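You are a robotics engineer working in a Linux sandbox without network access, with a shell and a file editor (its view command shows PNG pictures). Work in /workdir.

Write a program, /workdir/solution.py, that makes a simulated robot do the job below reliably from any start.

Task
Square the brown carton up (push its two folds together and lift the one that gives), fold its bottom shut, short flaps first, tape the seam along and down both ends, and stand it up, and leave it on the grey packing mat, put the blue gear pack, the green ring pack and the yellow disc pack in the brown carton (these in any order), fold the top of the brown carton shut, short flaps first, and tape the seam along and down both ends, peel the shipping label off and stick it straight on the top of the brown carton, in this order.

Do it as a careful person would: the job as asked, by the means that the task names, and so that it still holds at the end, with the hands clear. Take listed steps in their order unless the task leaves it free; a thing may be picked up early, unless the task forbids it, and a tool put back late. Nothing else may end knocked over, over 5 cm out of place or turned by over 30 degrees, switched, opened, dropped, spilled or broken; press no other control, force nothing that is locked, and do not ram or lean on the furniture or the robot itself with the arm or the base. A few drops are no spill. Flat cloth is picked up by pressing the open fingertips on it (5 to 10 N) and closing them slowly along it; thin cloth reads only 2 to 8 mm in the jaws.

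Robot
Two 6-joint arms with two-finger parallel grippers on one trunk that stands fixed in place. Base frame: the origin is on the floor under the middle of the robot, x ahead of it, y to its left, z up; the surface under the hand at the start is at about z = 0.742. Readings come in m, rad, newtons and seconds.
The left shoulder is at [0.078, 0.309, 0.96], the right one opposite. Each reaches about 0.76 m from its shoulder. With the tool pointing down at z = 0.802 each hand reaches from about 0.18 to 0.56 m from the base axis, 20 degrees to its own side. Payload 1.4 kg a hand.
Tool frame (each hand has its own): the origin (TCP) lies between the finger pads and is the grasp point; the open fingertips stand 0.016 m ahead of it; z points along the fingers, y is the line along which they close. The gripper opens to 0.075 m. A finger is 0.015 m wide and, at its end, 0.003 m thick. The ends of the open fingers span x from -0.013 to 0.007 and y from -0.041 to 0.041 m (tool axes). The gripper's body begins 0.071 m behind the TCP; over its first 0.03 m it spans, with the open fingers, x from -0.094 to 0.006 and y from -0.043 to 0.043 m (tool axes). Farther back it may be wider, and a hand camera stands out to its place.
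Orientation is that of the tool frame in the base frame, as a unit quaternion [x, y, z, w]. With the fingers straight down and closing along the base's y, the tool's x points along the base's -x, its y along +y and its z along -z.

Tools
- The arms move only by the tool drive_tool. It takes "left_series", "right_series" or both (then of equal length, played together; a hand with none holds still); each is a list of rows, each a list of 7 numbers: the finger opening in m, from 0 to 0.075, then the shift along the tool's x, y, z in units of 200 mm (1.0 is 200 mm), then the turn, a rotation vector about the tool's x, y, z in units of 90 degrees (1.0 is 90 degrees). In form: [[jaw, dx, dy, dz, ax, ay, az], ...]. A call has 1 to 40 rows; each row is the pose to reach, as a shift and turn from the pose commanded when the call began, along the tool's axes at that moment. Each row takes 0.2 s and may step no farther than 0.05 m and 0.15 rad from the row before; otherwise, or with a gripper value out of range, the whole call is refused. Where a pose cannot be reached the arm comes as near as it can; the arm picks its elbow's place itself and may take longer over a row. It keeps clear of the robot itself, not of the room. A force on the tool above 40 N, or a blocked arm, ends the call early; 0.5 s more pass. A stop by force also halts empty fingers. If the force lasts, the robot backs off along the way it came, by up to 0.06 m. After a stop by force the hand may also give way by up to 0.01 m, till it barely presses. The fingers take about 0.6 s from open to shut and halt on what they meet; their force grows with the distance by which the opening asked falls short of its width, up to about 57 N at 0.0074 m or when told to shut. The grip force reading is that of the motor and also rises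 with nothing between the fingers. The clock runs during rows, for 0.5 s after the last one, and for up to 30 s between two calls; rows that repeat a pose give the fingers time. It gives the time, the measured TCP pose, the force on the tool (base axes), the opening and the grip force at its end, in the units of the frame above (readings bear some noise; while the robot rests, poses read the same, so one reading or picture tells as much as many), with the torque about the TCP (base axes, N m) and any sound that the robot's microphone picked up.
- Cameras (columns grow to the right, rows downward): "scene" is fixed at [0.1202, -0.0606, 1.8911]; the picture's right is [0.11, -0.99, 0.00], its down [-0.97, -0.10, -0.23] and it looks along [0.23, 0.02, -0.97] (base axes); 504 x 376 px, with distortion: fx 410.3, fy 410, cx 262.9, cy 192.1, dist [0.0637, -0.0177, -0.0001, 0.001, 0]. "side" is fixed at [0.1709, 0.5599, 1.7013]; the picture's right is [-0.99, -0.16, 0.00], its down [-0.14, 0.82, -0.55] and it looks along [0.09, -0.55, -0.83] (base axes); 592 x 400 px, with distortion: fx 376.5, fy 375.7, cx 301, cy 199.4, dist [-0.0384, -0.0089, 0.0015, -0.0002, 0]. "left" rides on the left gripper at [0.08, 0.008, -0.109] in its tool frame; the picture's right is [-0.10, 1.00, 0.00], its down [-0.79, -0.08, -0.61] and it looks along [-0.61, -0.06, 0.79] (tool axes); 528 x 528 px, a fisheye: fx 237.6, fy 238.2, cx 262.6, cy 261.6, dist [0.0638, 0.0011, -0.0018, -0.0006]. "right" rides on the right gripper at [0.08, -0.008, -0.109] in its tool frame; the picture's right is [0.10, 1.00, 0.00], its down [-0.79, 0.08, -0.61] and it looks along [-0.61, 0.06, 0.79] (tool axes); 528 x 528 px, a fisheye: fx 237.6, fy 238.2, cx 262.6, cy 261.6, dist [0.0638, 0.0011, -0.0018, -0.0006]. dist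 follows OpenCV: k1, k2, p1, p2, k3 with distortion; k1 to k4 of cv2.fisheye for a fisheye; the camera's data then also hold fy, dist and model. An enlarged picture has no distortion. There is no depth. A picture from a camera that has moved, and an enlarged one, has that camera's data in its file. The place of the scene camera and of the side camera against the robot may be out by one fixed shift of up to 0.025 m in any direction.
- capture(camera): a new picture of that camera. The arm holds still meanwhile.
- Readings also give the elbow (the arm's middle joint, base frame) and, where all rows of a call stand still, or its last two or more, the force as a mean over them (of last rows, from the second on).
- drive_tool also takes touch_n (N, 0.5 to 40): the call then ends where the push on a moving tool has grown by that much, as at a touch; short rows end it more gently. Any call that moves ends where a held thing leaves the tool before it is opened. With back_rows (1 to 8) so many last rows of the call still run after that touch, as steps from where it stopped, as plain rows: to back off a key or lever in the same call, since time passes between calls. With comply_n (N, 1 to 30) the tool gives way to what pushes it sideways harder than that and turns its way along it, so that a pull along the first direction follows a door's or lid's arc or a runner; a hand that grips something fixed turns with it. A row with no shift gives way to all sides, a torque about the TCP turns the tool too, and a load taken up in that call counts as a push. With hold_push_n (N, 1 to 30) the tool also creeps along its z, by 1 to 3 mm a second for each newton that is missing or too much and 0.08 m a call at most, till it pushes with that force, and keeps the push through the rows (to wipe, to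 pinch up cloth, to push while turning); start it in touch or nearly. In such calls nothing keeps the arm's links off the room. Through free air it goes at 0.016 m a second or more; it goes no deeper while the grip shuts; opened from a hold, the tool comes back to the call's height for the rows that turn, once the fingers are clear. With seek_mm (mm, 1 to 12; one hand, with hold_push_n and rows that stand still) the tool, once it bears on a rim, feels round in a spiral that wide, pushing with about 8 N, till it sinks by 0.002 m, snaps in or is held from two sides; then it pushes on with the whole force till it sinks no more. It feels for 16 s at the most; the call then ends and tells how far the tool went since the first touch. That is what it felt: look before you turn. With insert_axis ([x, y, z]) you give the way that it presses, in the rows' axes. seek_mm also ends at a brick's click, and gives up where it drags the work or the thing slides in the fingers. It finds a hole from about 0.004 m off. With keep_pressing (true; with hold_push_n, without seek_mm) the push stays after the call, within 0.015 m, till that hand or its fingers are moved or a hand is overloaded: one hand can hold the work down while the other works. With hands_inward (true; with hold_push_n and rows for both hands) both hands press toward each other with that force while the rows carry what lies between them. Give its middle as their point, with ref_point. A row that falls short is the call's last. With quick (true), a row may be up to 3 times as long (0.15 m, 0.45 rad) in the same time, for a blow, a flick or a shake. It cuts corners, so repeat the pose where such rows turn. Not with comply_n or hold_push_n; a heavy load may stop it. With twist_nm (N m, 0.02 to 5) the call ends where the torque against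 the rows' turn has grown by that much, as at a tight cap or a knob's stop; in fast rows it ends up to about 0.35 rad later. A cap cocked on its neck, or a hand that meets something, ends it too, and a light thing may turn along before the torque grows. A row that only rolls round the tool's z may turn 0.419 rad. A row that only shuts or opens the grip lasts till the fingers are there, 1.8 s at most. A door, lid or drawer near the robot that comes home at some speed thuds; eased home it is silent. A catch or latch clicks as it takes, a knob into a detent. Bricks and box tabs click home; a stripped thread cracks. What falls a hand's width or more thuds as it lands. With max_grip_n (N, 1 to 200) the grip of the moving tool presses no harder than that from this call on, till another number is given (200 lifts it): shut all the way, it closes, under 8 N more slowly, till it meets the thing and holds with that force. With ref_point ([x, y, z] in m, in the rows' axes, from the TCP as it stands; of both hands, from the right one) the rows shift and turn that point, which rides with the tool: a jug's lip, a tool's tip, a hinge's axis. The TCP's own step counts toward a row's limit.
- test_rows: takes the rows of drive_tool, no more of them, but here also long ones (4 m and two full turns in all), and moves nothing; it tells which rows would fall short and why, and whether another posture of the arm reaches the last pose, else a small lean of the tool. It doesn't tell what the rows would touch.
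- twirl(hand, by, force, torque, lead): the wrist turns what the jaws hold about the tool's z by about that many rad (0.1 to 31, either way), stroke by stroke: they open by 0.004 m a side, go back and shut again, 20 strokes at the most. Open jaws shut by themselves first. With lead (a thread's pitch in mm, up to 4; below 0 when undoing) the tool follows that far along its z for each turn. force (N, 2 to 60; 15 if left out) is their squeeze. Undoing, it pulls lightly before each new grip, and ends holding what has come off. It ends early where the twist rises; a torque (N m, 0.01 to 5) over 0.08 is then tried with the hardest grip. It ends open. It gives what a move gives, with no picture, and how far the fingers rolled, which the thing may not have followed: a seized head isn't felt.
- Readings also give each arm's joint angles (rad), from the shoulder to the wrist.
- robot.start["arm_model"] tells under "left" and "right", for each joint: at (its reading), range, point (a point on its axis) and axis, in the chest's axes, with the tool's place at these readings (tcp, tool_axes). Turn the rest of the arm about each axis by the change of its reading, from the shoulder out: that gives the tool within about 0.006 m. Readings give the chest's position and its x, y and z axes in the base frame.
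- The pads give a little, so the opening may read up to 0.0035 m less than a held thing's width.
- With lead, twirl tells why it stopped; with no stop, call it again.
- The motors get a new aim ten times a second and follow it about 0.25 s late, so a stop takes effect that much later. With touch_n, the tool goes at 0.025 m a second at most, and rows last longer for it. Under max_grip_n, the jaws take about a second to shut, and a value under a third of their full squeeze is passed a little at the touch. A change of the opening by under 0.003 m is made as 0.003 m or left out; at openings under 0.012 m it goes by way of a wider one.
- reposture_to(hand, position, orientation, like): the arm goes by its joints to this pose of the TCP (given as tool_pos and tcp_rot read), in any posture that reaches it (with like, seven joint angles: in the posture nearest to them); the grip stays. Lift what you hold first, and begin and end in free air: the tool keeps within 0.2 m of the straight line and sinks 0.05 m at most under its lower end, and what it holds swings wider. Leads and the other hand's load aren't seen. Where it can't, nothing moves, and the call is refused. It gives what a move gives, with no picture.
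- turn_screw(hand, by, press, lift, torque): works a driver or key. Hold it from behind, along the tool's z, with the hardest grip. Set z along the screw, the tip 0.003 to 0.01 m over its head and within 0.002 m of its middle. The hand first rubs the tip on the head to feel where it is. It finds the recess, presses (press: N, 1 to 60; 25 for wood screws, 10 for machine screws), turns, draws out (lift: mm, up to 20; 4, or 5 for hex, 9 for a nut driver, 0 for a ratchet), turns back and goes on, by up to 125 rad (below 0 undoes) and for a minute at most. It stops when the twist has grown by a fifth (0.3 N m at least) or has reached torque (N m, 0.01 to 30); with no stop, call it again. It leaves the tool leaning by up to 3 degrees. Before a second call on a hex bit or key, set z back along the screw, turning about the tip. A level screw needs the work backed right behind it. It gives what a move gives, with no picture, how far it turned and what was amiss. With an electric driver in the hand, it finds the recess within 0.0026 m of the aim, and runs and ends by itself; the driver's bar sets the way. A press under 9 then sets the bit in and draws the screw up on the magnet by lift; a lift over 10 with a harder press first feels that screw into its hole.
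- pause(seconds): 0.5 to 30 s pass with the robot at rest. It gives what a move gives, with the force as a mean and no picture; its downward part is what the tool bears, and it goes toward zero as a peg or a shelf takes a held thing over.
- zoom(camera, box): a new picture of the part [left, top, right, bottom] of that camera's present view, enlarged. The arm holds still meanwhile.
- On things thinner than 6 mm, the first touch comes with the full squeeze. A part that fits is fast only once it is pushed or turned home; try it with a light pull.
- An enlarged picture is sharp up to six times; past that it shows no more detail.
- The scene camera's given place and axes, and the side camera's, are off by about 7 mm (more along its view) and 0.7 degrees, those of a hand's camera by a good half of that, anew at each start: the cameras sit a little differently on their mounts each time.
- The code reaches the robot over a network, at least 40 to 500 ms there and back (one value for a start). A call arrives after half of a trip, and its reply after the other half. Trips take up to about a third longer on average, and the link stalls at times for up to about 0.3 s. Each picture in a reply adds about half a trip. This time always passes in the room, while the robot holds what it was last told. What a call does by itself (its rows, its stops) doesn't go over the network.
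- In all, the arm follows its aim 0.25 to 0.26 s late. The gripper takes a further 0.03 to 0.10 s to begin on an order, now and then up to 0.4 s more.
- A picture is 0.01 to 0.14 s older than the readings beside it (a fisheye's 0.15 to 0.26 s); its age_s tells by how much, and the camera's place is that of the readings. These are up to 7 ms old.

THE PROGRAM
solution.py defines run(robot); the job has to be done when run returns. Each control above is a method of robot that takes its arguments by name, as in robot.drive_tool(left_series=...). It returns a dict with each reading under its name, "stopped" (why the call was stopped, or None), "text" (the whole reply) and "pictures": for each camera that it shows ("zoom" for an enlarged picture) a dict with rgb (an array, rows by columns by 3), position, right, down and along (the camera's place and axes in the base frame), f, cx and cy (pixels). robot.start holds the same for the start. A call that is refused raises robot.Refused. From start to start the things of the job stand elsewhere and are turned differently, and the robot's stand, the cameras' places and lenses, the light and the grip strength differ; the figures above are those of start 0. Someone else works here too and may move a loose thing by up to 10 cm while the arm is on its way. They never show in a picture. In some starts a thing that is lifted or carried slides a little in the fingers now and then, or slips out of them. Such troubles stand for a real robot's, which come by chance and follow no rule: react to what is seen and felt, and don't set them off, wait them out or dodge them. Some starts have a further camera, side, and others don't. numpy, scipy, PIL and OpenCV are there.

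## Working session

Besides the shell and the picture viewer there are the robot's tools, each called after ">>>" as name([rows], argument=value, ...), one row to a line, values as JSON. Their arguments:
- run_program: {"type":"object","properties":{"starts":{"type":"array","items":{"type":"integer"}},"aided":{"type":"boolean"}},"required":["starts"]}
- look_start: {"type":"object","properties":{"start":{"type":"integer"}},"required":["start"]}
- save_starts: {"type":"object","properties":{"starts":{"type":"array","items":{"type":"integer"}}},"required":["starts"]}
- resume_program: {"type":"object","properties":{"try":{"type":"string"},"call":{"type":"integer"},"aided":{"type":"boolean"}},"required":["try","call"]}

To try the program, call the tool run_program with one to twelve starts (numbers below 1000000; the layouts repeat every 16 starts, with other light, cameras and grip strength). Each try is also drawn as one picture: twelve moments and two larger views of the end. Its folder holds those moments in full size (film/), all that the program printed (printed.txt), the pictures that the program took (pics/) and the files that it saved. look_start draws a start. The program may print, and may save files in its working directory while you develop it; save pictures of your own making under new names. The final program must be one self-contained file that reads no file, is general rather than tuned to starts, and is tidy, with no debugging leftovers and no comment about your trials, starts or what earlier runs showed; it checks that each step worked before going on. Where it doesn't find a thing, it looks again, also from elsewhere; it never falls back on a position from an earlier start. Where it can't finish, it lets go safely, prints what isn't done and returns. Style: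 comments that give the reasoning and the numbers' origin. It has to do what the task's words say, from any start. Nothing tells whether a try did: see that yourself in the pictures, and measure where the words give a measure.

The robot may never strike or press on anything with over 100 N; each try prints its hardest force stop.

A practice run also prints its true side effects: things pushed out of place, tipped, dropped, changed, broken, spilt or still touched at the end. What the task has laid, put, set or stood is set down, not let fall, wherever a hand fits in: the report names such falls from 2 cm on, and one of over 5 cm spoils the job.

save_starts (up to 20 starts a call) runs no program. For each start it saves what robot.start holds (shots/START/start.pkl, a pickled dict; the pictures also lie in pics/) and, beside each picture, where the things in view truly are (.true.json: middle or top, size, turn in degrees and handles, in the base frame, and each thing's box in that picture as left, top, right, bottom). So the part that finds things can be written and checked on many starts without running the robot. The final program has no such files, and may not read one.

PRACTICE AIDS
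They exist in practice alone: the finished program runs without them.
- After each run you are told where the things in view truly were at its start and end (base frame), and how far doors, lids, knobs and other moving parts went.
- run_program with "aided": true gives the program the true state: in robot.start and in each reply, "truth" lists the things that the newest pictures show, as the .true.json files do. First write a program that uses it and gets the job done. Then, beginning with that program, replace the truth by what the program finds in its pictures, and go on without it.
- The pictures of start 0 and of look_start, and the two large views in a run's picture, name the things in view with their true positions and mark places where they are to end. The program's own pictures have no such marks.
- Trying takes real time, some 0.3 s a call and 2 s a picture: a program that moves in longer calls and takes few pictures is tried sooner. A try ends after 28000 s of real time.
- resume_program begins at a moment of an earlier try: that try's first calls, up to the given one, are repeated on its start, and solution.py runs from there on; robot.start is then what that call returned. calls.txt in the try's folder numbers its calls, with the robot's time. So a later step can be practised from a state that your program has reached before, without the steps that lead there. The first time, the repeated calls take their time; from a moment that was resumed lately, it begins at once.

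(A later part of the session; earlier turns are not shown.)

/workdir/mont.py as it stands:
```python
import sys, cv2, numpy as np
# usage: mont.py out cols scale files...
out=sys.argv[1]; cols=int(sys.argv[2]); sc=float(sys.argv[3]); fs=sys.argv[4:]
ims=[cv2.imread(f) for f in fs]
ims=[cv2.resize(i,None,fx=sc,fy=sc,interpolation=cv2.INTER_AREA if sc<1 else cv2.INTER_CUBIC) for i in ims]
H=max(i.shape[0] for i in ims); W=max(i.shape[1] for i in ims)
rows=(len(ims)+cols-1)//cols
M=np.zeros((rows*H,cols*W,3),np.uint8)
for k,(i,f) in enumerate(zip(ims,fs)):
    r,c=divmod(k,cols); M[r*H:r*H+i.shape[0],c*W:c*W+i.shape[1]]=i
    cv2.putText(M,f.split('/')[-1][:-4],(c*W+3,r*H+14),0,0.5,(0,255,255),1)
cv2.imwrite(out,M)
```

```bash
cd /workdir && ls && cat mk.sh && wc -l src/*.py && cat exp/e37.py
```

```text
__pycache__
exp
lastm.sh
lib.py
mk.sh
mont.py
pics
rect.py
runs
shots
solution.py
src
start0
tmp
#!/bin/bash
cat /workdir/src/kin.py /workdir/src/arm0.py /workdir/src/cam0.py /workdir/src/geo0.py /workdir/src/steps0.py "$@" > /workdir/solution.py; python3 -m py_compile /workdir/solution.py; date
  147 src/arm0.py
   15 src/cam0.py
   90 src/geo0.py
   64 src/kin.py
   64 src/steps0.py
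  380 total

def run(robot):
    b = Bot(robot); b.cap('scene')
    C=b.mem['C']; yaw=-77; A, B = C[:3, 0], C[:3, 1]; P=lambda a,bb,z: app(C,V(a,bb,z)); Tg=b.mem['Tg']
    b.go(left=[put(P(-.33,-.08,.15),ori(yaw+45,55,0)),put(P(-.33,.09,.09),ori(yaw+5,60,0))],quiet=True,jl=.075); b.cap('left')
    def look(a=-.13,z=.16,cam='left'): b.zoom_at(cam,P(a,0,z),.2)
    b.mem['pull']=0; b.mem['D']=V(0,0,1.)
    for a,z,ph in ((-.16,.19,70),(-.155,.18,50),(-.155,.15,35),(-.14,.135,35),(-.13,.13,35),(-.122,.13,35)):
        roll(b,a,z,ph,90,0,n=4)
        if z<.16: look()
    see(b)
    b.mem['D']=V(0,0,1.)
    roll(b,-.10,.12,35,180,.5); look(); see(b)
    roll(b,-.16,.12,35,90,0); look(); roll(b,-.2,.13,45,90,0); look(); see(b)
```

```bash
cd /workdir && cat src/kin.py src/arm0.py src/cam0.py
```

```text
import math
import numpy as np
import cv2
from scipy.spatial.transform import Rotation as Rot
np.set_printoptions(precision=4, suppress=True, linewidth=200)

X, Y, Z = np.eye(3)
def V(*a): return np.array(a, float)
def unit(v):
    v = np.asarray(v, float); return v / np.linalg.norm(v)
def rot(axis, deg): return Rot.from_rotvec(unit(axis) * math.radians(deg)).as_matrix()
def logR(R): return Rot.from_matrix(R).as_rotvec()
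def expR(v): return Rot.from_rotvec(v).as_matrix()
def pose(p, R=np.eye(3)):
    T = np.eye(4); T[:3, :3] = R; T[:3, 3] = p; return T
def inv(T): return pose(-T[:3, :3].T @ T[:3, 3], T[:3, :3].T)
def app(T, p): return np.asarray(p) @ T[:3, :3].T + T[:3, 3]
def shifted(T, d): return pose(T[:3, 3] + d, T[:3, :3])
def aim(z, x=None, y=None):
    z = unit(z)
    if x is not None:
        x = unit(x - z * (z @ x)); y = np.cross(z, x)
    else:
        y = unit(y - z * (z @ y)); x = np.cross(y, z)
    return np.column_stack([x, y, z])
def mix(A, B, s):
    return pose(A[:3, 3] * (1 - s) + B[:3, 3] * s, A[:3, :3] @ expR(s * logR(A[:3, :3].T @ B[:3, :3])))
DOWN = aim(-Z, x=-X)
BASE = {'left': V(0.06, 0.3, 0.96), 'right': V(0.06, -0.3, 0.96)}
SGN = {'left': -1, 'right': 1}
LO = V(-2.583, -1.536, 0.035, -1.536, 0.035, -2.059)
HI = V(3.019, 2.059, 3.054, 1.536, 3.107, 2.059)
def Ry(a):
    c, s = math.cos(a), math.sin(a); return np.array([[c, 0, s], [0, 1, 0], [-s, 0, c]])
def Rz(a):
    c, s = math.cos(a), math.sin(a); return np.array([[c, -s, 0], [s, c, 0], [0, 0, 1]])
def Rx(a):
    c, s = math.cos(a), math.sin(a); return np.array([[1, 0, 0], [0, c, -s], [0, s, c]])
def fk(side, q, links=False):
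    s = SGN[side]; h = math.pi / 2
    R = Rz(s * q[0]); p1 = BASE[side] + R @ V(0.02, 0, 0)
    R = R @ Ry(q[1]); p2 = p1 + R @ V(0, 0, 0.264)
    R = R @ Ry(q[2] - h); p3 = p2 + R @ V(0.245, 0, 0.06)
    R = R @ Ry(q[3] - h); p4 = p3 + R @ V(0, 0, -0.074)
    R = R @ Rx(-s * (q[4] - h)) @ Rz(-s * q[5])
    T = pose(p4 + R @ V(-0.044, 0, -0.1663), R @ DOWN)
    return (T, [p1, p2, p3, p4]) if links else T
def ik(side, T):
    """Elbow-up solution; returns (q, margin) with margin in rad to the nearest limit (negative: out of reach)."""
    s = SGN[side]; h = math.pi / 2
    R = T[:3, :3] @ DOWN.T
    w = T[:3, 3] - R @ V(-0.044, 0, -0.1663) - BASE[side]
    yaw = math.atan2(w[1], w[0])
    M = Rz(-yaw) @ R
    b = math.asin(np.clip(-M[1, 2], -1, 1)); a = math.atan2(M[0, 2], M[2, 2]); c = math.atan2(M[1, 0], M[1, 1])
    r = math.hypot(w[0], w[1]) - 0.02 + 0.074 * math.sin(a); z = w[2] + 0.074 * math.cos(a)
    l1, l2 = 0.264, math.hypot(0.245, 0.06); d = math.hypot(r, z)
    ce = (d * d - l1 * l1 - l2 * l2) / (2 * l1 * l2)
    e = math.acos(np.clip(ce, -1, 1))
    q1 = math.atan2(r, z) - math.atan2(l2 * math.sin(e), l1 + l2 * math.cos(e))
    q2 = e + math.atan2(0.06, 0.245)
    q = V(s * yaw, q1, q2, a - q1 - q2 + math.pi, h - s * b, -s * c)
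    m = min((q - LO).min(), (HI - q).min(), (l1 + l2 - d) * 10)
    return q, m

SIDES = ('left', 'right')
KP = V(80, 80, 80, 10, 10, 10)
BAND = V(0.006, 0.019, 0.017, 0.024, 0.019, 0.018)
def jac(side, q):
    T, (p1, p2, p3, p4) = fk(side, q, True); s = SGN[side]
    y = Rz(s * q[0]) @ Y
    ax = [s * Z, y, y, y, -s * Rz(s * q[0]) @ Ry(q[1] + q[2] + q[3] - math.pi) @ X, s * T[:3, 2]]
    ps = [BASE[side], p1, p2, p3, p4, p4]
    return np.array([np.r_[np.cross(a, T[:3, 3] - p), a] for a, p in zip(ax, ps)]).T
TIP = V(0, 0, 0.016)
class Bot:
    def __init__(s, robot):
        s.robot = robot; s.truth = {}
        s.take(robot.start)
        s.log = []; s.pics = dict(robot.start.get('pictures') or {})
        s.S = None
        if robot.start.get('time', 1) > 0:
            import glob, pickle
            best = (9, None, None)
            for f in sorted(glob.glob('/workdir/runs/*/state.pkl'), reverse=True)[:40]:
                for e in pickle.load(open(f, 'rb')):
                    d = 0.01 * abs(e['time'] - robot.start['time']) + sum(abs(e['T'][h] - s.T[h]).max() for h in SIDES)
                    if d < best[0] and 'S' in e: best = (d, e, f)
            print('resumed', robot.start['time'], best[0], best[2], best[1]['time'])
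            e = best[1]; s.S = e['S']; s.truth = {**e['truth'], **s.truth}
        else:
            s.S = dict(des=dict(s.T), cmd=dict(s.T), jaw={h: 0.075 for h in SIDES}, fr={h: np.zeros(6) for h in SIDES}, push={h: np.zeros(3) for h in SIDES},
                       at={h: TIP for h in SIDES}, mass={h: (0, TIP) for h in SIDES}, mem={})
        s.__dict__.update(s.S)
        if robot.start['time'] == 0:
            for h in SIDES:
                T = s.T[h]
                s.take(robot.reposture_to(hand=h, position=T[:3, 3].tolist(), orientation=Rot.from_matrix(T[:3, :3]).as_quat().tolist()))
            s.save()
    def save(s):
        import pickle, copy
        s.log.append(copy.deepcopy(dict(time=s.r['time'], T=s.T, S=s.S, F=s.F, M=s.M, q=s.q, truth=s.truth, stopped=s.r['stopped'], text=s.r['text'])))
        pickle.dump(s.log, open('state.pkl', 'wb'))
    def take(s, r):
        if 'left_tool_pos' in r:
            s.r = r
            s.T = {h: pose(r[h + '_tool_pos'], Rot.from_quat(r[h + '_tcp_rot']).as_matrix()) for h in SIDES}
            s.F = {h: np.array(r[h + '_ft_force']) for h in SIDES}
            s.M = {h: np.array(r[h + '_ft_torque']) for h in SIDES}
            s.q = {h: np.delete(r[h + '_joint angles'], 2) for h in SIDES}
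            s.gap = {h: r[h + '_finger_gap'] for h in SIDES}
        for t in r.get('truth') or []:
            s.truth[t['name']] = t
        return r
    def command(s, h, T, F, last):
        q, m = ik(h, T)
        q = np.clip(q, LO + 0.01, HI - 0.01); q[2] = max(q[2], 0.3)
        s.fr[h] = np.clip(s.fr[h] + (q - last) / 0.002, -1, 1)
        mass, cog = s.mass[h]; W = Z * 9.81 * mass
        w = np.r_[F + W, np.cross(T[:3, :3] @ s.at[h], F) + np.cross(T[:3, :3] @ cog, W)]
        qc = np.clip(q + BAND * s.fr[h] + jac(h, q).T @ w / KP, LO + 0.005, HI - 0.005); qc[2] = max(qc[2], 0.27)
        return q, fk(h, qc), m
    def go(s, left=None, right=None, step=0.025, turn=0.1, hold=0, jl=None, jr=None, fl=None, fr_=None, quiet=False, tag='', n=1, **kw):
        way = {h: (w if isinstance(w, list) else [w]) for h, w in (('left', left), ('right', right)) if w is not None}
        m = max([len(w) for w in way.values()] or [1]); force = {}
        for h, j, f in (('left', jl, fl), ('right', jr, fr_)):
            if j is not None: s.jaw[h] = j
            if (j is not None or f is not None) and h not in way: way[h] = [s.des[h]] * m
            force[h] = [s.push[h]] * m if f is None else f if isinstance(f, list) else [s.push[h] + (f - s.push[h]) * (i + 1) / m for i in range(m)]
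        seq = {h: [] for h in way}; last = {h: ik(h, s.des[h])[0] for h in way}; worst = {h: 9 for h in way}
        for i in range(m):
            k = n
            for h in way:
                A, B = s.des[h], way[h][i]
                k = max(k, math.ceil(np.linalg.norm(B[:3, 3] - A[:3, 3]) / step - 1e-6), math.ceil(np.linalg.norm(logR(A[:3, :3].T @ B[:3, :3])) / turn - 1e-6))
            for h in way:
                for j in range(k):
                    u = (j + 1) / k
                    last[h], C, mg = s.command(h, mix(s.des[h], way[h][i], u), s.push[h] * (1 - u) + force[h][i] * u, last[h]); seq[h].append(C); worst[h] = min(worst[h], mg)
                s.des[h] = way[h][i]; s.push[h] = np.array(force[h][i], float)
        for h in way:
            if worst[h] < 0: print('  !! reach', h, round(worst[h], 3), ik(h, s.des[h])[0])
        rows = {h: [] for h in way}; cur = dict(s.cmd)
        for i in range(len(next(iter(seq.values())))):
            k = max(max(math.ceil(np.linalg.norm(seq[h][i][:3, 3] - cur[h][:3, 3]) / 0.048), math.ceil(np.linalg.norm(logR(cur[h][:3, :3].T @ seq[h][i][:3, :3])) / 0.145), 1) for h in way)
            for h in way:
                rows[h] += [mix(cur[h], seq[h][i], (j + 1) / k) for j in range(k)]; cur[h] = seq[h][i]
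        for h in way: rows[h] += [cur[h]] * hold
        N = len(next(iter(rows.values())))
        for a in range(0, N, 40):
            args = {}
            for h in way:
                Ci = inv(s.cmd[h]); D = [Ci @ T for T in rows[h][a:a + 40]]
                args[h + '_series'] = [[float(s.jaw[h])] + (d[:3, 3] / 0.2).tolist() + (logR(d[:3, :3]) / (math.pi / 2)).tolist() for d in D]
            r = s.take(s.robot.drive_tool(**args, **kw))
            for h in way: s.cmd[h] = rows[h][a:a + 40][-1]
            extra = [l[:170] for l in r['text'].split('\n') if not l.startswith(('time', 'left_', 'right_', 'chest', 'left joints', 'right joints', 'stops so far'))]
            if extra: print('   >>', extra)
            if r['stopped'] or 'out of reach' in r['text']:
                for h in (SIDES if r['stopped'] and 'reach' not in r['text'] else way): s.cmd[h] = s.des[h] = s.T[h].copy(); s.push[h] = np.zeros(3)
                s.save(); break
            s.save()
        if not quiet:
            for h in way: s.tell(h, tag)
        return r
    def felt(s, h):
        """force that the tool exerts at s.at, by the joints' lag beyond their friction"""
        q = s.q[h]; J = jac(h, q); T = s.T[h]; mass, cog = s.mass[h]; W = Z * 9.81 * mass
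        tau = KP * (ik(h, s.cmd[h])[0] - q - BAND * s.fr[h]) - J.T @ np.r_[W, np.cross(T[:3, :3] @ cog, W)]
        Jp = J[:3] + np.cross(J[3:].T, T[:3, :3] @ s.at[h]).T; w = 1 / (KP * BAND)
        return np.linalg.lstsq(Jp.T * w[:, None], tau * w, rcond=None)[0]
    def tell(s, h, tag=''):
        f = lambda v, k=1: '[' + ' '.join('%.*f' % (k, x) for x in v) + ']'
        print('t%.1f' % s.r['time'], tag, h[0], f(s.T[h][:3, 3], 3), 'e', f((s.T[h][:3, 3] - s.des[h][:3, 3]) * 1000, 0), f(np.degrees(logR(s.T[h][:3, :3] @ s.des[h][:3, :3].T)), 0), 'push', f(s.felt(h), 0), 'F', f(s.F[h], 0), 'g%.1f' % (s.gap[h] * 1000))
    def cap(s, cam):
        s.pics[cam] = s.take(s.robot.capture(camera=cam))['pictures'][cam]
        return s.pics[cam]
    def zoom(s, cam, box):
        return s.take(s.robot.zoom(camera=cam, box=[int(b) for b in box]))['pictures']['zoom']
    def zoom_at(s, cam, p, size):
        pic = s.pics.get(cam) or s.cap(cam); u = project(pic, p); d = np.linalg.norm(p - pic['position']); w = pic['f'] * size / d / 2
        H, W = pic['rgb'].shape[:2]; w = min(max(w, W / 12), W / 2 - 1); h = w * H / W
        cx = np.clip(u[0], w, W - w); cy = np.clip(u[1], h, H - h)
        return s.zoom(cam, [cx - w, cy - h, cx + w, cy + h])
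    def show(s, *keys):
        for n, t in s.truth.items():
            if any(k in n for k in keys):
                print('   ', n, {k: v for k, v in t.items() if k not in ('name', 'box', 'moves', 'shut_open', 'size')})
    def angles(s):
        print('    ang', ' '.join('%s=%.0f' % (''.join(w[0] for w in n.split()[2:4]), t['now']) for n, t in sorted(s.truth.items(), key=lambda a: a[0].split()[3:4]) if 'now' in t))
def tip_at(p, R): return pose(np.asarray(p) - R @ TIP, R)
def ori(az, tilt, roll=0): return rot(Z, az) @ rot(Y, -tilt) @ rot(Z, roll) @ DOWN
def put(p, R, at=TIP): return pose(np.asarray(p) - R @ at, R)
def servo(b, h, T, at=TIP, axes=(0, 1, 2), tol=0.001, tries=3, **kw):
    """go to T and work off what is left by shifting the aim"""
    b.go(**{h: T}, hold=1, **kw); off = np.zeros(3); m = np.zeros(3); m[list(axes)] = 1
    for _ in range(tries):
        e = (app(T, at) - app(b.T[h], at)) * m
        if np.abs(e).max() < tol: break
        off += e * 0.8
        b.go(**{h: shifted(T, off)}, hold=1, quiet=True)
    print('   servo', h, ((app(b.T[h], at) - app(T, at)) * 1000).round(1), (off * 1000).round(1))
def floor(b, h, p, R, at=TIP, down=0.025):
    b.at[h] = at
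    b.go(**{h: put(p + Z * 0.015, R, at)}, quiet=True)
    zs = []
    for d in (0.005, -0.002, -0.009):
        b.go(**{h: put(p + Z * d, R, at)}, step=0.004, hold=1, quiet=True)
        zs.append(app(b.T[h], at)[2])
    print('   floor', h, np.array(zs), b.F[h], b.felt(h))
    return zs[-1]

def project(pic, P):
    P = np.asarray(P, float); Q = (P - pic['position']) @ np.array([pic['right'], pic['down'], pic['along']]).T
    x, y, z = Q[..., 0], Q[..., 1], Q[..., 2]; k = pic.get('dist'); fy = pic.get('fy', pic['f'])
    if pic.get('model') == 'fisheye':
        r = np.hypot(x, y) + 1e-12; t = np.arctan2(r, z); t2 = t * t
        d = t * (1 + t2 * (k[0] + t2 * (k[1] + t2 * (k[2] + t2 * k[3])))) / r
        u, v = x * d, y * d
    else:
        u, v = x / z, y / z
        if k is not None:
            r2 = u * u + v * v; g = 1 + r2 * (k[0] + r2 * (k[1] + r2 * k[4]))
            u, v = u * g + 2 * k[2] * u * v + k[3] * (r2 + 2 * u * u), v * g + k[2] * (r2 + 2 * v * v) + 2 * k[3] * u * v
    return np.stack([pic['cx'] + pic['f'] * u, pic['cy'] + fy * v], -1)
```

```bash
cd /workdir && cat src/geo0.py src/steps0.py lib.py lastm.sh
```

```text
def line(a, b, n, r): return [(*(V(*a) + (V(*b) - V(*a)) * u), r) for u in np.linspace(0, 1, n)]
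def finger_balls(g, s):
    y = lambda d: s * (g / 2 + d)
    return (line((.005, y(.002), .006), (.007, y(.002), -.05), 5, .002) + line((-.015, y(.002), .004), (-.09, y(.002), -.05), 6, .002)
            + line((.004, y(.006), .003), (.006, y(.033), -.05), 5, .002) + line((-.015, y(.006), .003), (-.06, y(.033), -.05), 5, .002)
            + line((0, y(.026), -.062), (-.092, y(.026), -.062), 5, .012))
def hand_balls(h, g):
    b = finger_balls(g, 1) + finger_balls(g, -1)
    for y in (-.033, 0, .033): b += line((-.002, y, -.08), (-.086, y, -.08), 4, .012)
    b += line((-.044, 0, -.115), (-.044, 0, -.175), 3, .033) + line((0, 0, -.12), (.06, 0, -.115), 4, .009) + [(.08, -SGN[h] * .008, -.109, .018)]
    return np.array(b)
def balls(h, T, g):
    q, m = ik(h, T); B = hand_balls(h, g).copy(); B[:, :3] = app(T, B[:, :3])
    _, (p1, p2, p3, p4) = fk(h, q, True); yaw = Rz(SGN[h] * q[0])
    x4 = yaw @ Ry(q[1] + q[2] + q[3] - math.pi) @ X; up = yaw @ Ry(q[1] + q[2] - math.pi / 2) @ Z
    A = line(p4 + x4 * .04, p4 + x4 * .075, 2, .034) + line(p3, p3 + x4 * .06, 2, .036) + line(p2 + up * .06, p3, 6, .036) + line(p1 * .5 + p2 * .5, p2, 3, .045)
    return np.vstack([B, A]), m
def box(c, half, R=np.eye(3)): return (np.asarray(c, float), np.asarray(half, float), R)
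def gap_to(B, boxes):
    out = {}
    for n, (c, half, R) in boxes.items():
        d = np.abs((B[:, :3] - c) @ R) - half
        out[n] = float((np.linalg.norm(np.maximum(d, 0), axis=1) + np.minimum(d.max(1), 0) - B[:, 3]).min())
    return out
def gap_between(A, B): return float((np.linalg.norm(A[:, None, :3] - B[None, :, :3], axis=2) - A[:, None, 3] - B[None, :, 3]).min())
def gun_boxes(G):
    R = G[:3, :3]
    return {'handle': box(app(G, V(-.088, -.017, 0)), (.065, .011, .016), R), 'roll': box(app(G, V(.034, .008, 0)), (.05, .05, .029), R), 'head': box(app(G, V(.12, -.04, 0)), (.032, .024, .029), R)}
def world(truth):
    m = V(*truth['grey packing mat']['top'])
    W = {'bar': box((.06, 0, .86), (.12, .42, .033)), 'table': box((m[0] + .2, 0, .7), (.435, 1, .042)),
         'leaflet': box((m[0] + .33, m[1] - .15, .87), (.005, .21, .16), rot(Y, 30))}
    W.update(gun_boxes(pose(V(m[0] - .016, m[1] - .341, .769), rot(Z, 10))))
    for n, t in truth.items():
        if n.endswith('pack'): W[n.split()[0]] = box(t['centre'], V(*t['size']) / 2, rot(Z, t['yaw']))
    t = truth['shipping label']; R = rot(Z, t['yaw'])
    W['feeder'] = box(V(*t['centre']) + R @ V(0, .06, -.0375), (.06, .059, .0375), R)
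    return W
def check(h, T, g, W):
    B, m = balls(h, T, g); d = gap_to(B, W); k = sorted(d, key=d.get)[:3]
    return 'm%.2f ' % m + ' '.join('%s %.0f' % (n, d[n] * 1000) for n in k)
def load_truth(s):
    import glob, json
    T = {}
    for f in glob.glob('/workdir/shots/%d/pics/*.true.json' % s):
        d = json.load(open(f))
        for t in (d if isinstance(d, list) else d.get('things', d)): T[t['name']] = t
    return T
def flat_frame(truth):
    i = truth['brown carton inside']; R = rot(Z, i['yaw']); p = V(*i['top']) + R @ V(0, .045, 0); p[2] = .742
    return pose(p, R), i['yaw']
ROLLER = V(.140, -.0505, 0)
def gun_pose(p, t, pitch):
    c, s = math.cos(math.radians(pitch)), math.sin(math.radians(pitch))
    u = -t * c - Z * s; v = -t * s + Z * c; R = np.column_stack([u, v, np.cross(u, v)])
    return pose(p - R @ ROLLER, R)
def glide(b, h, T, n=8, **kw):
    qa, qb = ik(h, b.des[h])[0], ik(h, T)[0]
    return b.go(**{h: [fk(h, qa + (qb - qa) * u) for u in np.linspace(0, 1, n + 1)[1:]]}, **kw)
def claw(A, th, psi=20):
    Rr = rot(-A, th); z = A * math.cos(math.radians(psi)) + Rr @ np.cross(Z, A) * math.sin(math.radians(psi))
    return aim(z, y=Rr @ Z)
def rclaw(A, th, psi=40):
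    Rr = rot(-A, th); z = -A * math.cos(math.radians(psi)) + Rr @ np.cross(Z, A) * math.sin(math.radians(psi))
    return aim(z, x=-A)
def pinch(yaw,cen,th,lead,psi=10,roll=-90,a0=0.02,d=.052,up=0):
    Rc=rot(Z,yaw)@rot(-X,th); s,c=math.sin(math.radians(th)),math.cos(math.radians(th))
    Fl=pose(V(cen[0],cen[1],.742+.1245*s+.077*c+up),Rc)@pose(V(0,-.051,.076),rot(-X,lead))
    return Fl@pose(V(a0,-d,0),ori(90+psi,90,roll))
def long_pose(C, yaw, s, th, zh=.1775, a0=-.02, r=.053, extra=0):
    t=math.radians(th); n=V(0,-math.cos(t),math.sin(t)); d=V(0,math.sin(t),math.cos(t))
    off=.005+extra+(0 if s>0 else max(0,math.tan(math.radians(46-th)))*(.075-r))
    p=V(0,-.0765,zh)+d*r+n*off; p[1]*=s; n[1]*=s; p[0]=a0-s*(.008+.03*np.clip((th-40)/50,0,1))
    return put(app(C,p),ori(yaw+45,58,0) if s>0 else ori(yaw+135,42,0)), -C[:3,:3]@n
def carton_boxes(C, zh, short=(90,90), long=(0,0)):
    R=C[:3,:3]; W={'body':box(app(C,V(0,0,zh/2)),(.112,.078,zh/2),R)}
    for s,t,n in ((1,long[0],'ff'),(-1,long[1],'bf')):
        Q=rot(-X*s,t); W[n]=box(app(C,V(0,-s*.0765,zh)+Q@V(0,0,.0375)),(.108,.002,.0375),R@Q)
    for s,t,n in ((1,short[0],'lf'),(-1,short[1],'rf')):
        Q=rot(Y*s,t); W[n]=box(app(C,V(-s*.111,0,zh-.004)+Q@V(0,0,.0375)),(.002,.072,.0375),R@Q)
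    return W
def hook(C, s, R, th, zh, a0, d=.028, lift=0):
    """finger edge across the free edge of long flap s (1 front, -1 back); returns pose, contact point (tool), inward direction"""
    inw=C[:3,1]*s; sy=np.sign((R@Y)@(inw-Z))
    at=V(.006,sy*(.003+.47*d),.016-d); tip=V(.006,sy*.003,.016); w=R@(at-tip); nu=math.degrees(math.atan2(w[2],w@inw)); L=math.hypot(w[2],w@inw)
    t=math.radians(th); H=app(C,V(a0,-s*.0765,zh)); dirn=inw*math.sin(t)+Z*math.cos(t); n=Z*math.sin(t)-inw*math.cos(t)
    if th<90-nu: p=H+dirn*.075+n*.002
    else: p=H+dirn*(.075-L)+n*.002+inw*(w@inw)+Z*w[2]
    return put(p+Z*lift,R,at), at, inw, nu

def see(b, cam='scene', n=0):
    b.cap(cam); b.angles(); t = b.truth['brown carton']
    print('    carton', t['centre'], t['yaw'], t['tilt'], t['foot_top_z'], )
def square(b):
    C, yaw = flat_frame(b.truth); P = lambda a, bb, z=0: app(C, V(a, bb, z)); A, B = C[:3, 0], C[:3, 1]
    RL = ori(yaw+90-28,45,-90); aL = V(0.006,-0.003,0.016)
    RR = ori(yaw+90+40,45,-90); aR = V(0.0,-0.039,0.016)
    b.go(left=put(P(0.015,-0.14,0.1),RL,aL), right=put(P(0.285,-0.03,0.08),RR,aR), jl=0, jr=0.075, quiet=True)
    zl = floor(b,'left',P(0.015,-0.145),RL,aL)-0.742
    b.go(left=put(P(0.015,-0.145,zl+0.025),RL,aL), quiet=True)
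    servo(b,'left',put(P(0.015,-0.142,zl+0.0045),RL,aL),aL,axes=(2,),tol=0.001,quiet=True)
    b.go(left=shifted(b.des['left'],B*0.03),step=0.004,quiet=True)
    b.go(left=shifted(b.des['left'],V(0,0,-0.006)),fl=V(0,0,-8),n=4,hold=1,quiet=True)
    b.cap('scene'); C, yaw = flat_frame(b.truth); A, B = C[:3, 0], C[:3, 1]
    zr = floor(b,'right',P(0.285,-0.03),RR,aR)-0.742
    b.go(right=put(P(0.285,-0.03,zr+0.003),RR,aR), quiet=True)
    b.go(right=put(P(0.248,-0.03,zr+0.003),RR,aR),step=0.004,quiet=True)
    def arc(aa, **kw): b.go(right=[put(P(0.11,-0.03,0)+rot(B,-a)@A*(0.138-min(a,90)*0.0002)+Z*zr,RR,aR) for a in aa],quiet=True,**kw)
    arc(range(10,50,10),step=0.005); see(b)
    arc(range(50,145,10),step=0.008,hold=8); see(b)
    arc(range(130,55,-10),step=0.01,hold=1); see(b)
    b.go(left=shifted(b.des['left'],Z*0.02-B*0.03),right=shifted(b.des['right'],A*0.03),fl=V(0,0,0),quiet=True)

def box_frame(b):
    """centre of the standing carton on the rim plane is not known from one entry: front wall middle + half width"""
    t=b.truth['brown carton']; R=rot(Z,t['yaw']); p=V(*t['centre'])+R@V(0,.0765,0); p[2]=.742
    return pose(p,R), t['yaw']
def get_gun(b, G0):
    Tg=put(V(-.045,-.017,-.018),ori(0,10,180)); Tu=put(V(-.06,-.017,-.018),ori(0,25,0))
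    G1=pose(V(.45,-.541,.769),rot(Z,45)); b.at['right']=TIP
    b.go(right=put(V(.42,-.40,.98),ori(0,45,0)),jr=.06,quiet=True); glide(b,'right',shifted(G0@Tu,Z*.08),quiet=True)
    b.go(right=G0@Tu,step=0.015,hold=1,quiet=True); b.go(jr=0,hold=3,quiet=True)
    b.mass['right']=(0.38,app(inv(Tu),V(0.01,0,0)))
    b.go(right=[shifted(G0@Tu,Z*.025),shifted(G1@Tu,Z*.025),G1@Tu],step=0.01,hold=1,quiet=True)
    b.mass['right']=(0,TIP); b.go(jr=.06,hold=3,quiet=True); b.go(right=shifted(G1@Tu,Z*.08),quiet=True)
    glide(b,'right',shifted(G1@Tg,Z*.08),quiet=True); b.cap('scene'); t=b.truth['red tape gun']
    G1=pose(V(*t['centre']),rot(Z,t['yaw']))
    b.go(right=shifted(G1@Tg,Z*.03),quiet=True); b.go(right=G1@Tg,step=0.01,hold=1,quiet=True); b.go(jr=0,hold=3)
    b.mass['right']=(0.38,app(inv(Tg),V(0.01,0,0))); b.mem['Tg']=Tg; b.mem['G1']=G1
    b.go(right=shifted(G1@Tg,Z*.1),step=0.015,hold=1,quiet=True)
    b.at['right']=app(inv(Tg),ROLLER)
def fold_long(b, h, s, daz, tilt, a0, zh, look=True):
    b.cap('scene'); C, yaw = box_frame(b); R=ori(yaw+daz,tilt,0)
    H=lambda t,lift=0: hook(C,s,R,t,zh,a0,d=.024,lift=lift)[0]; _,b.at[h],inw,nu=hook(C,s,R,0,zh,a0)
    def F(t):
        n=math.radians(min(nu,90-t)); f=.38/(.075*math.sin(math.radians(t+nu))) if t<90-nu else 7.5
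        return f*(inw*math.sin(n)-Z*math.cos(n))
    k='fl' if h=='left' else 'fr_'
    b.go(**{h:H(0,.04)},quiet=True); b.go(**{h:H(0,.002)},step=.01,hold=1,quiet=True); b.go(**{k:F(0)*.7},n=2,quiet=True)
    for ths in ((5,15,30),(45,60),(75,92)):
        b.go(**{h:[H(t) for t in ths],k:[F(t) for t in ths]},step=0.008,hold=1)
        if look: see(b); b.cap('side')
    b.go(**{h:[H(70),H(45,.005),H(35,.035)],k:[-Z*3,Z*0,Z*0]},quiet=True); see(b)
def roll(b, a, z, ph, nd, N, k=(1,1), n=3, say=True):
    """roller to (a,z) in the box frame; nd: surface normal's angle from +a toward up; N push"""
    C=b.mem['C']; A,B=C[:3,0],C[:3,1]; nn=A*math.cos(math.radians(nd))+Z*math.sin(math.radians(nd)); t=np.cross(nn,B)
    D=b.mem.setdefault('D',np.zeros(3)); p=app(C,V(a,0,z))
    r=b.go(right=gun_pose(p,-A,ph)@b.mem['Tg'],fr_=D-nn*N+t*b.mem.get('pull',0),n=n,step=.008,quiet=True)
    e=app(b.T['right'],b.at['right'])-p; q=app(inv(C),p+e)
    D-=110*(k[0]*t*(e@t)+k[1]*B*(e@B))+(110*nn*(e@nn) if N==0 else 0)
    er=np.degrees(logR(b.T['right'][:3,:3]@b.des['right'][:3,:3].T))@C[:3,:3]
    if say: print('  roll %.0f %.0f p%.0f ->'%(a*1e3,z*1e3,ph),(q*1e3).round(),'rot',er.round(),'D',(D@C[:3,:3]).round(1),'felt',(b.felt('right')@C[:3,:3]).round())
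    return q
for _f in ('kin','arm0','cam0','geo0'): exec(open('/workdir/src/%s.py'%_f).read())
MATS=[(.385,-.25),(.435,-.3),(.385,-.3),(.485,-.2),(.585,-.25),(.535,-.35),(.385,-.25),(.585,-.3),(.385,-.2),(.435,-.25),(.485,-.15),(.435,-.25),(.485,-.25),(.485,-.2),(.385,-.3),(.385,-.25)]
#!/bin/bash
# lastm.sh cols scale [glob] [sed range]: montage of the newest run's own pictures -> tmp/a.png
d=$(ls -d /workdir/runs/* | sort -V | tail -1); cd $d/pics
python3 /workdir/mont.py /workdir/tmp/a.png $1 $2 $(ls ${3:-*.png} | grep -v '^000' | sed -n "${4:-p}")
```

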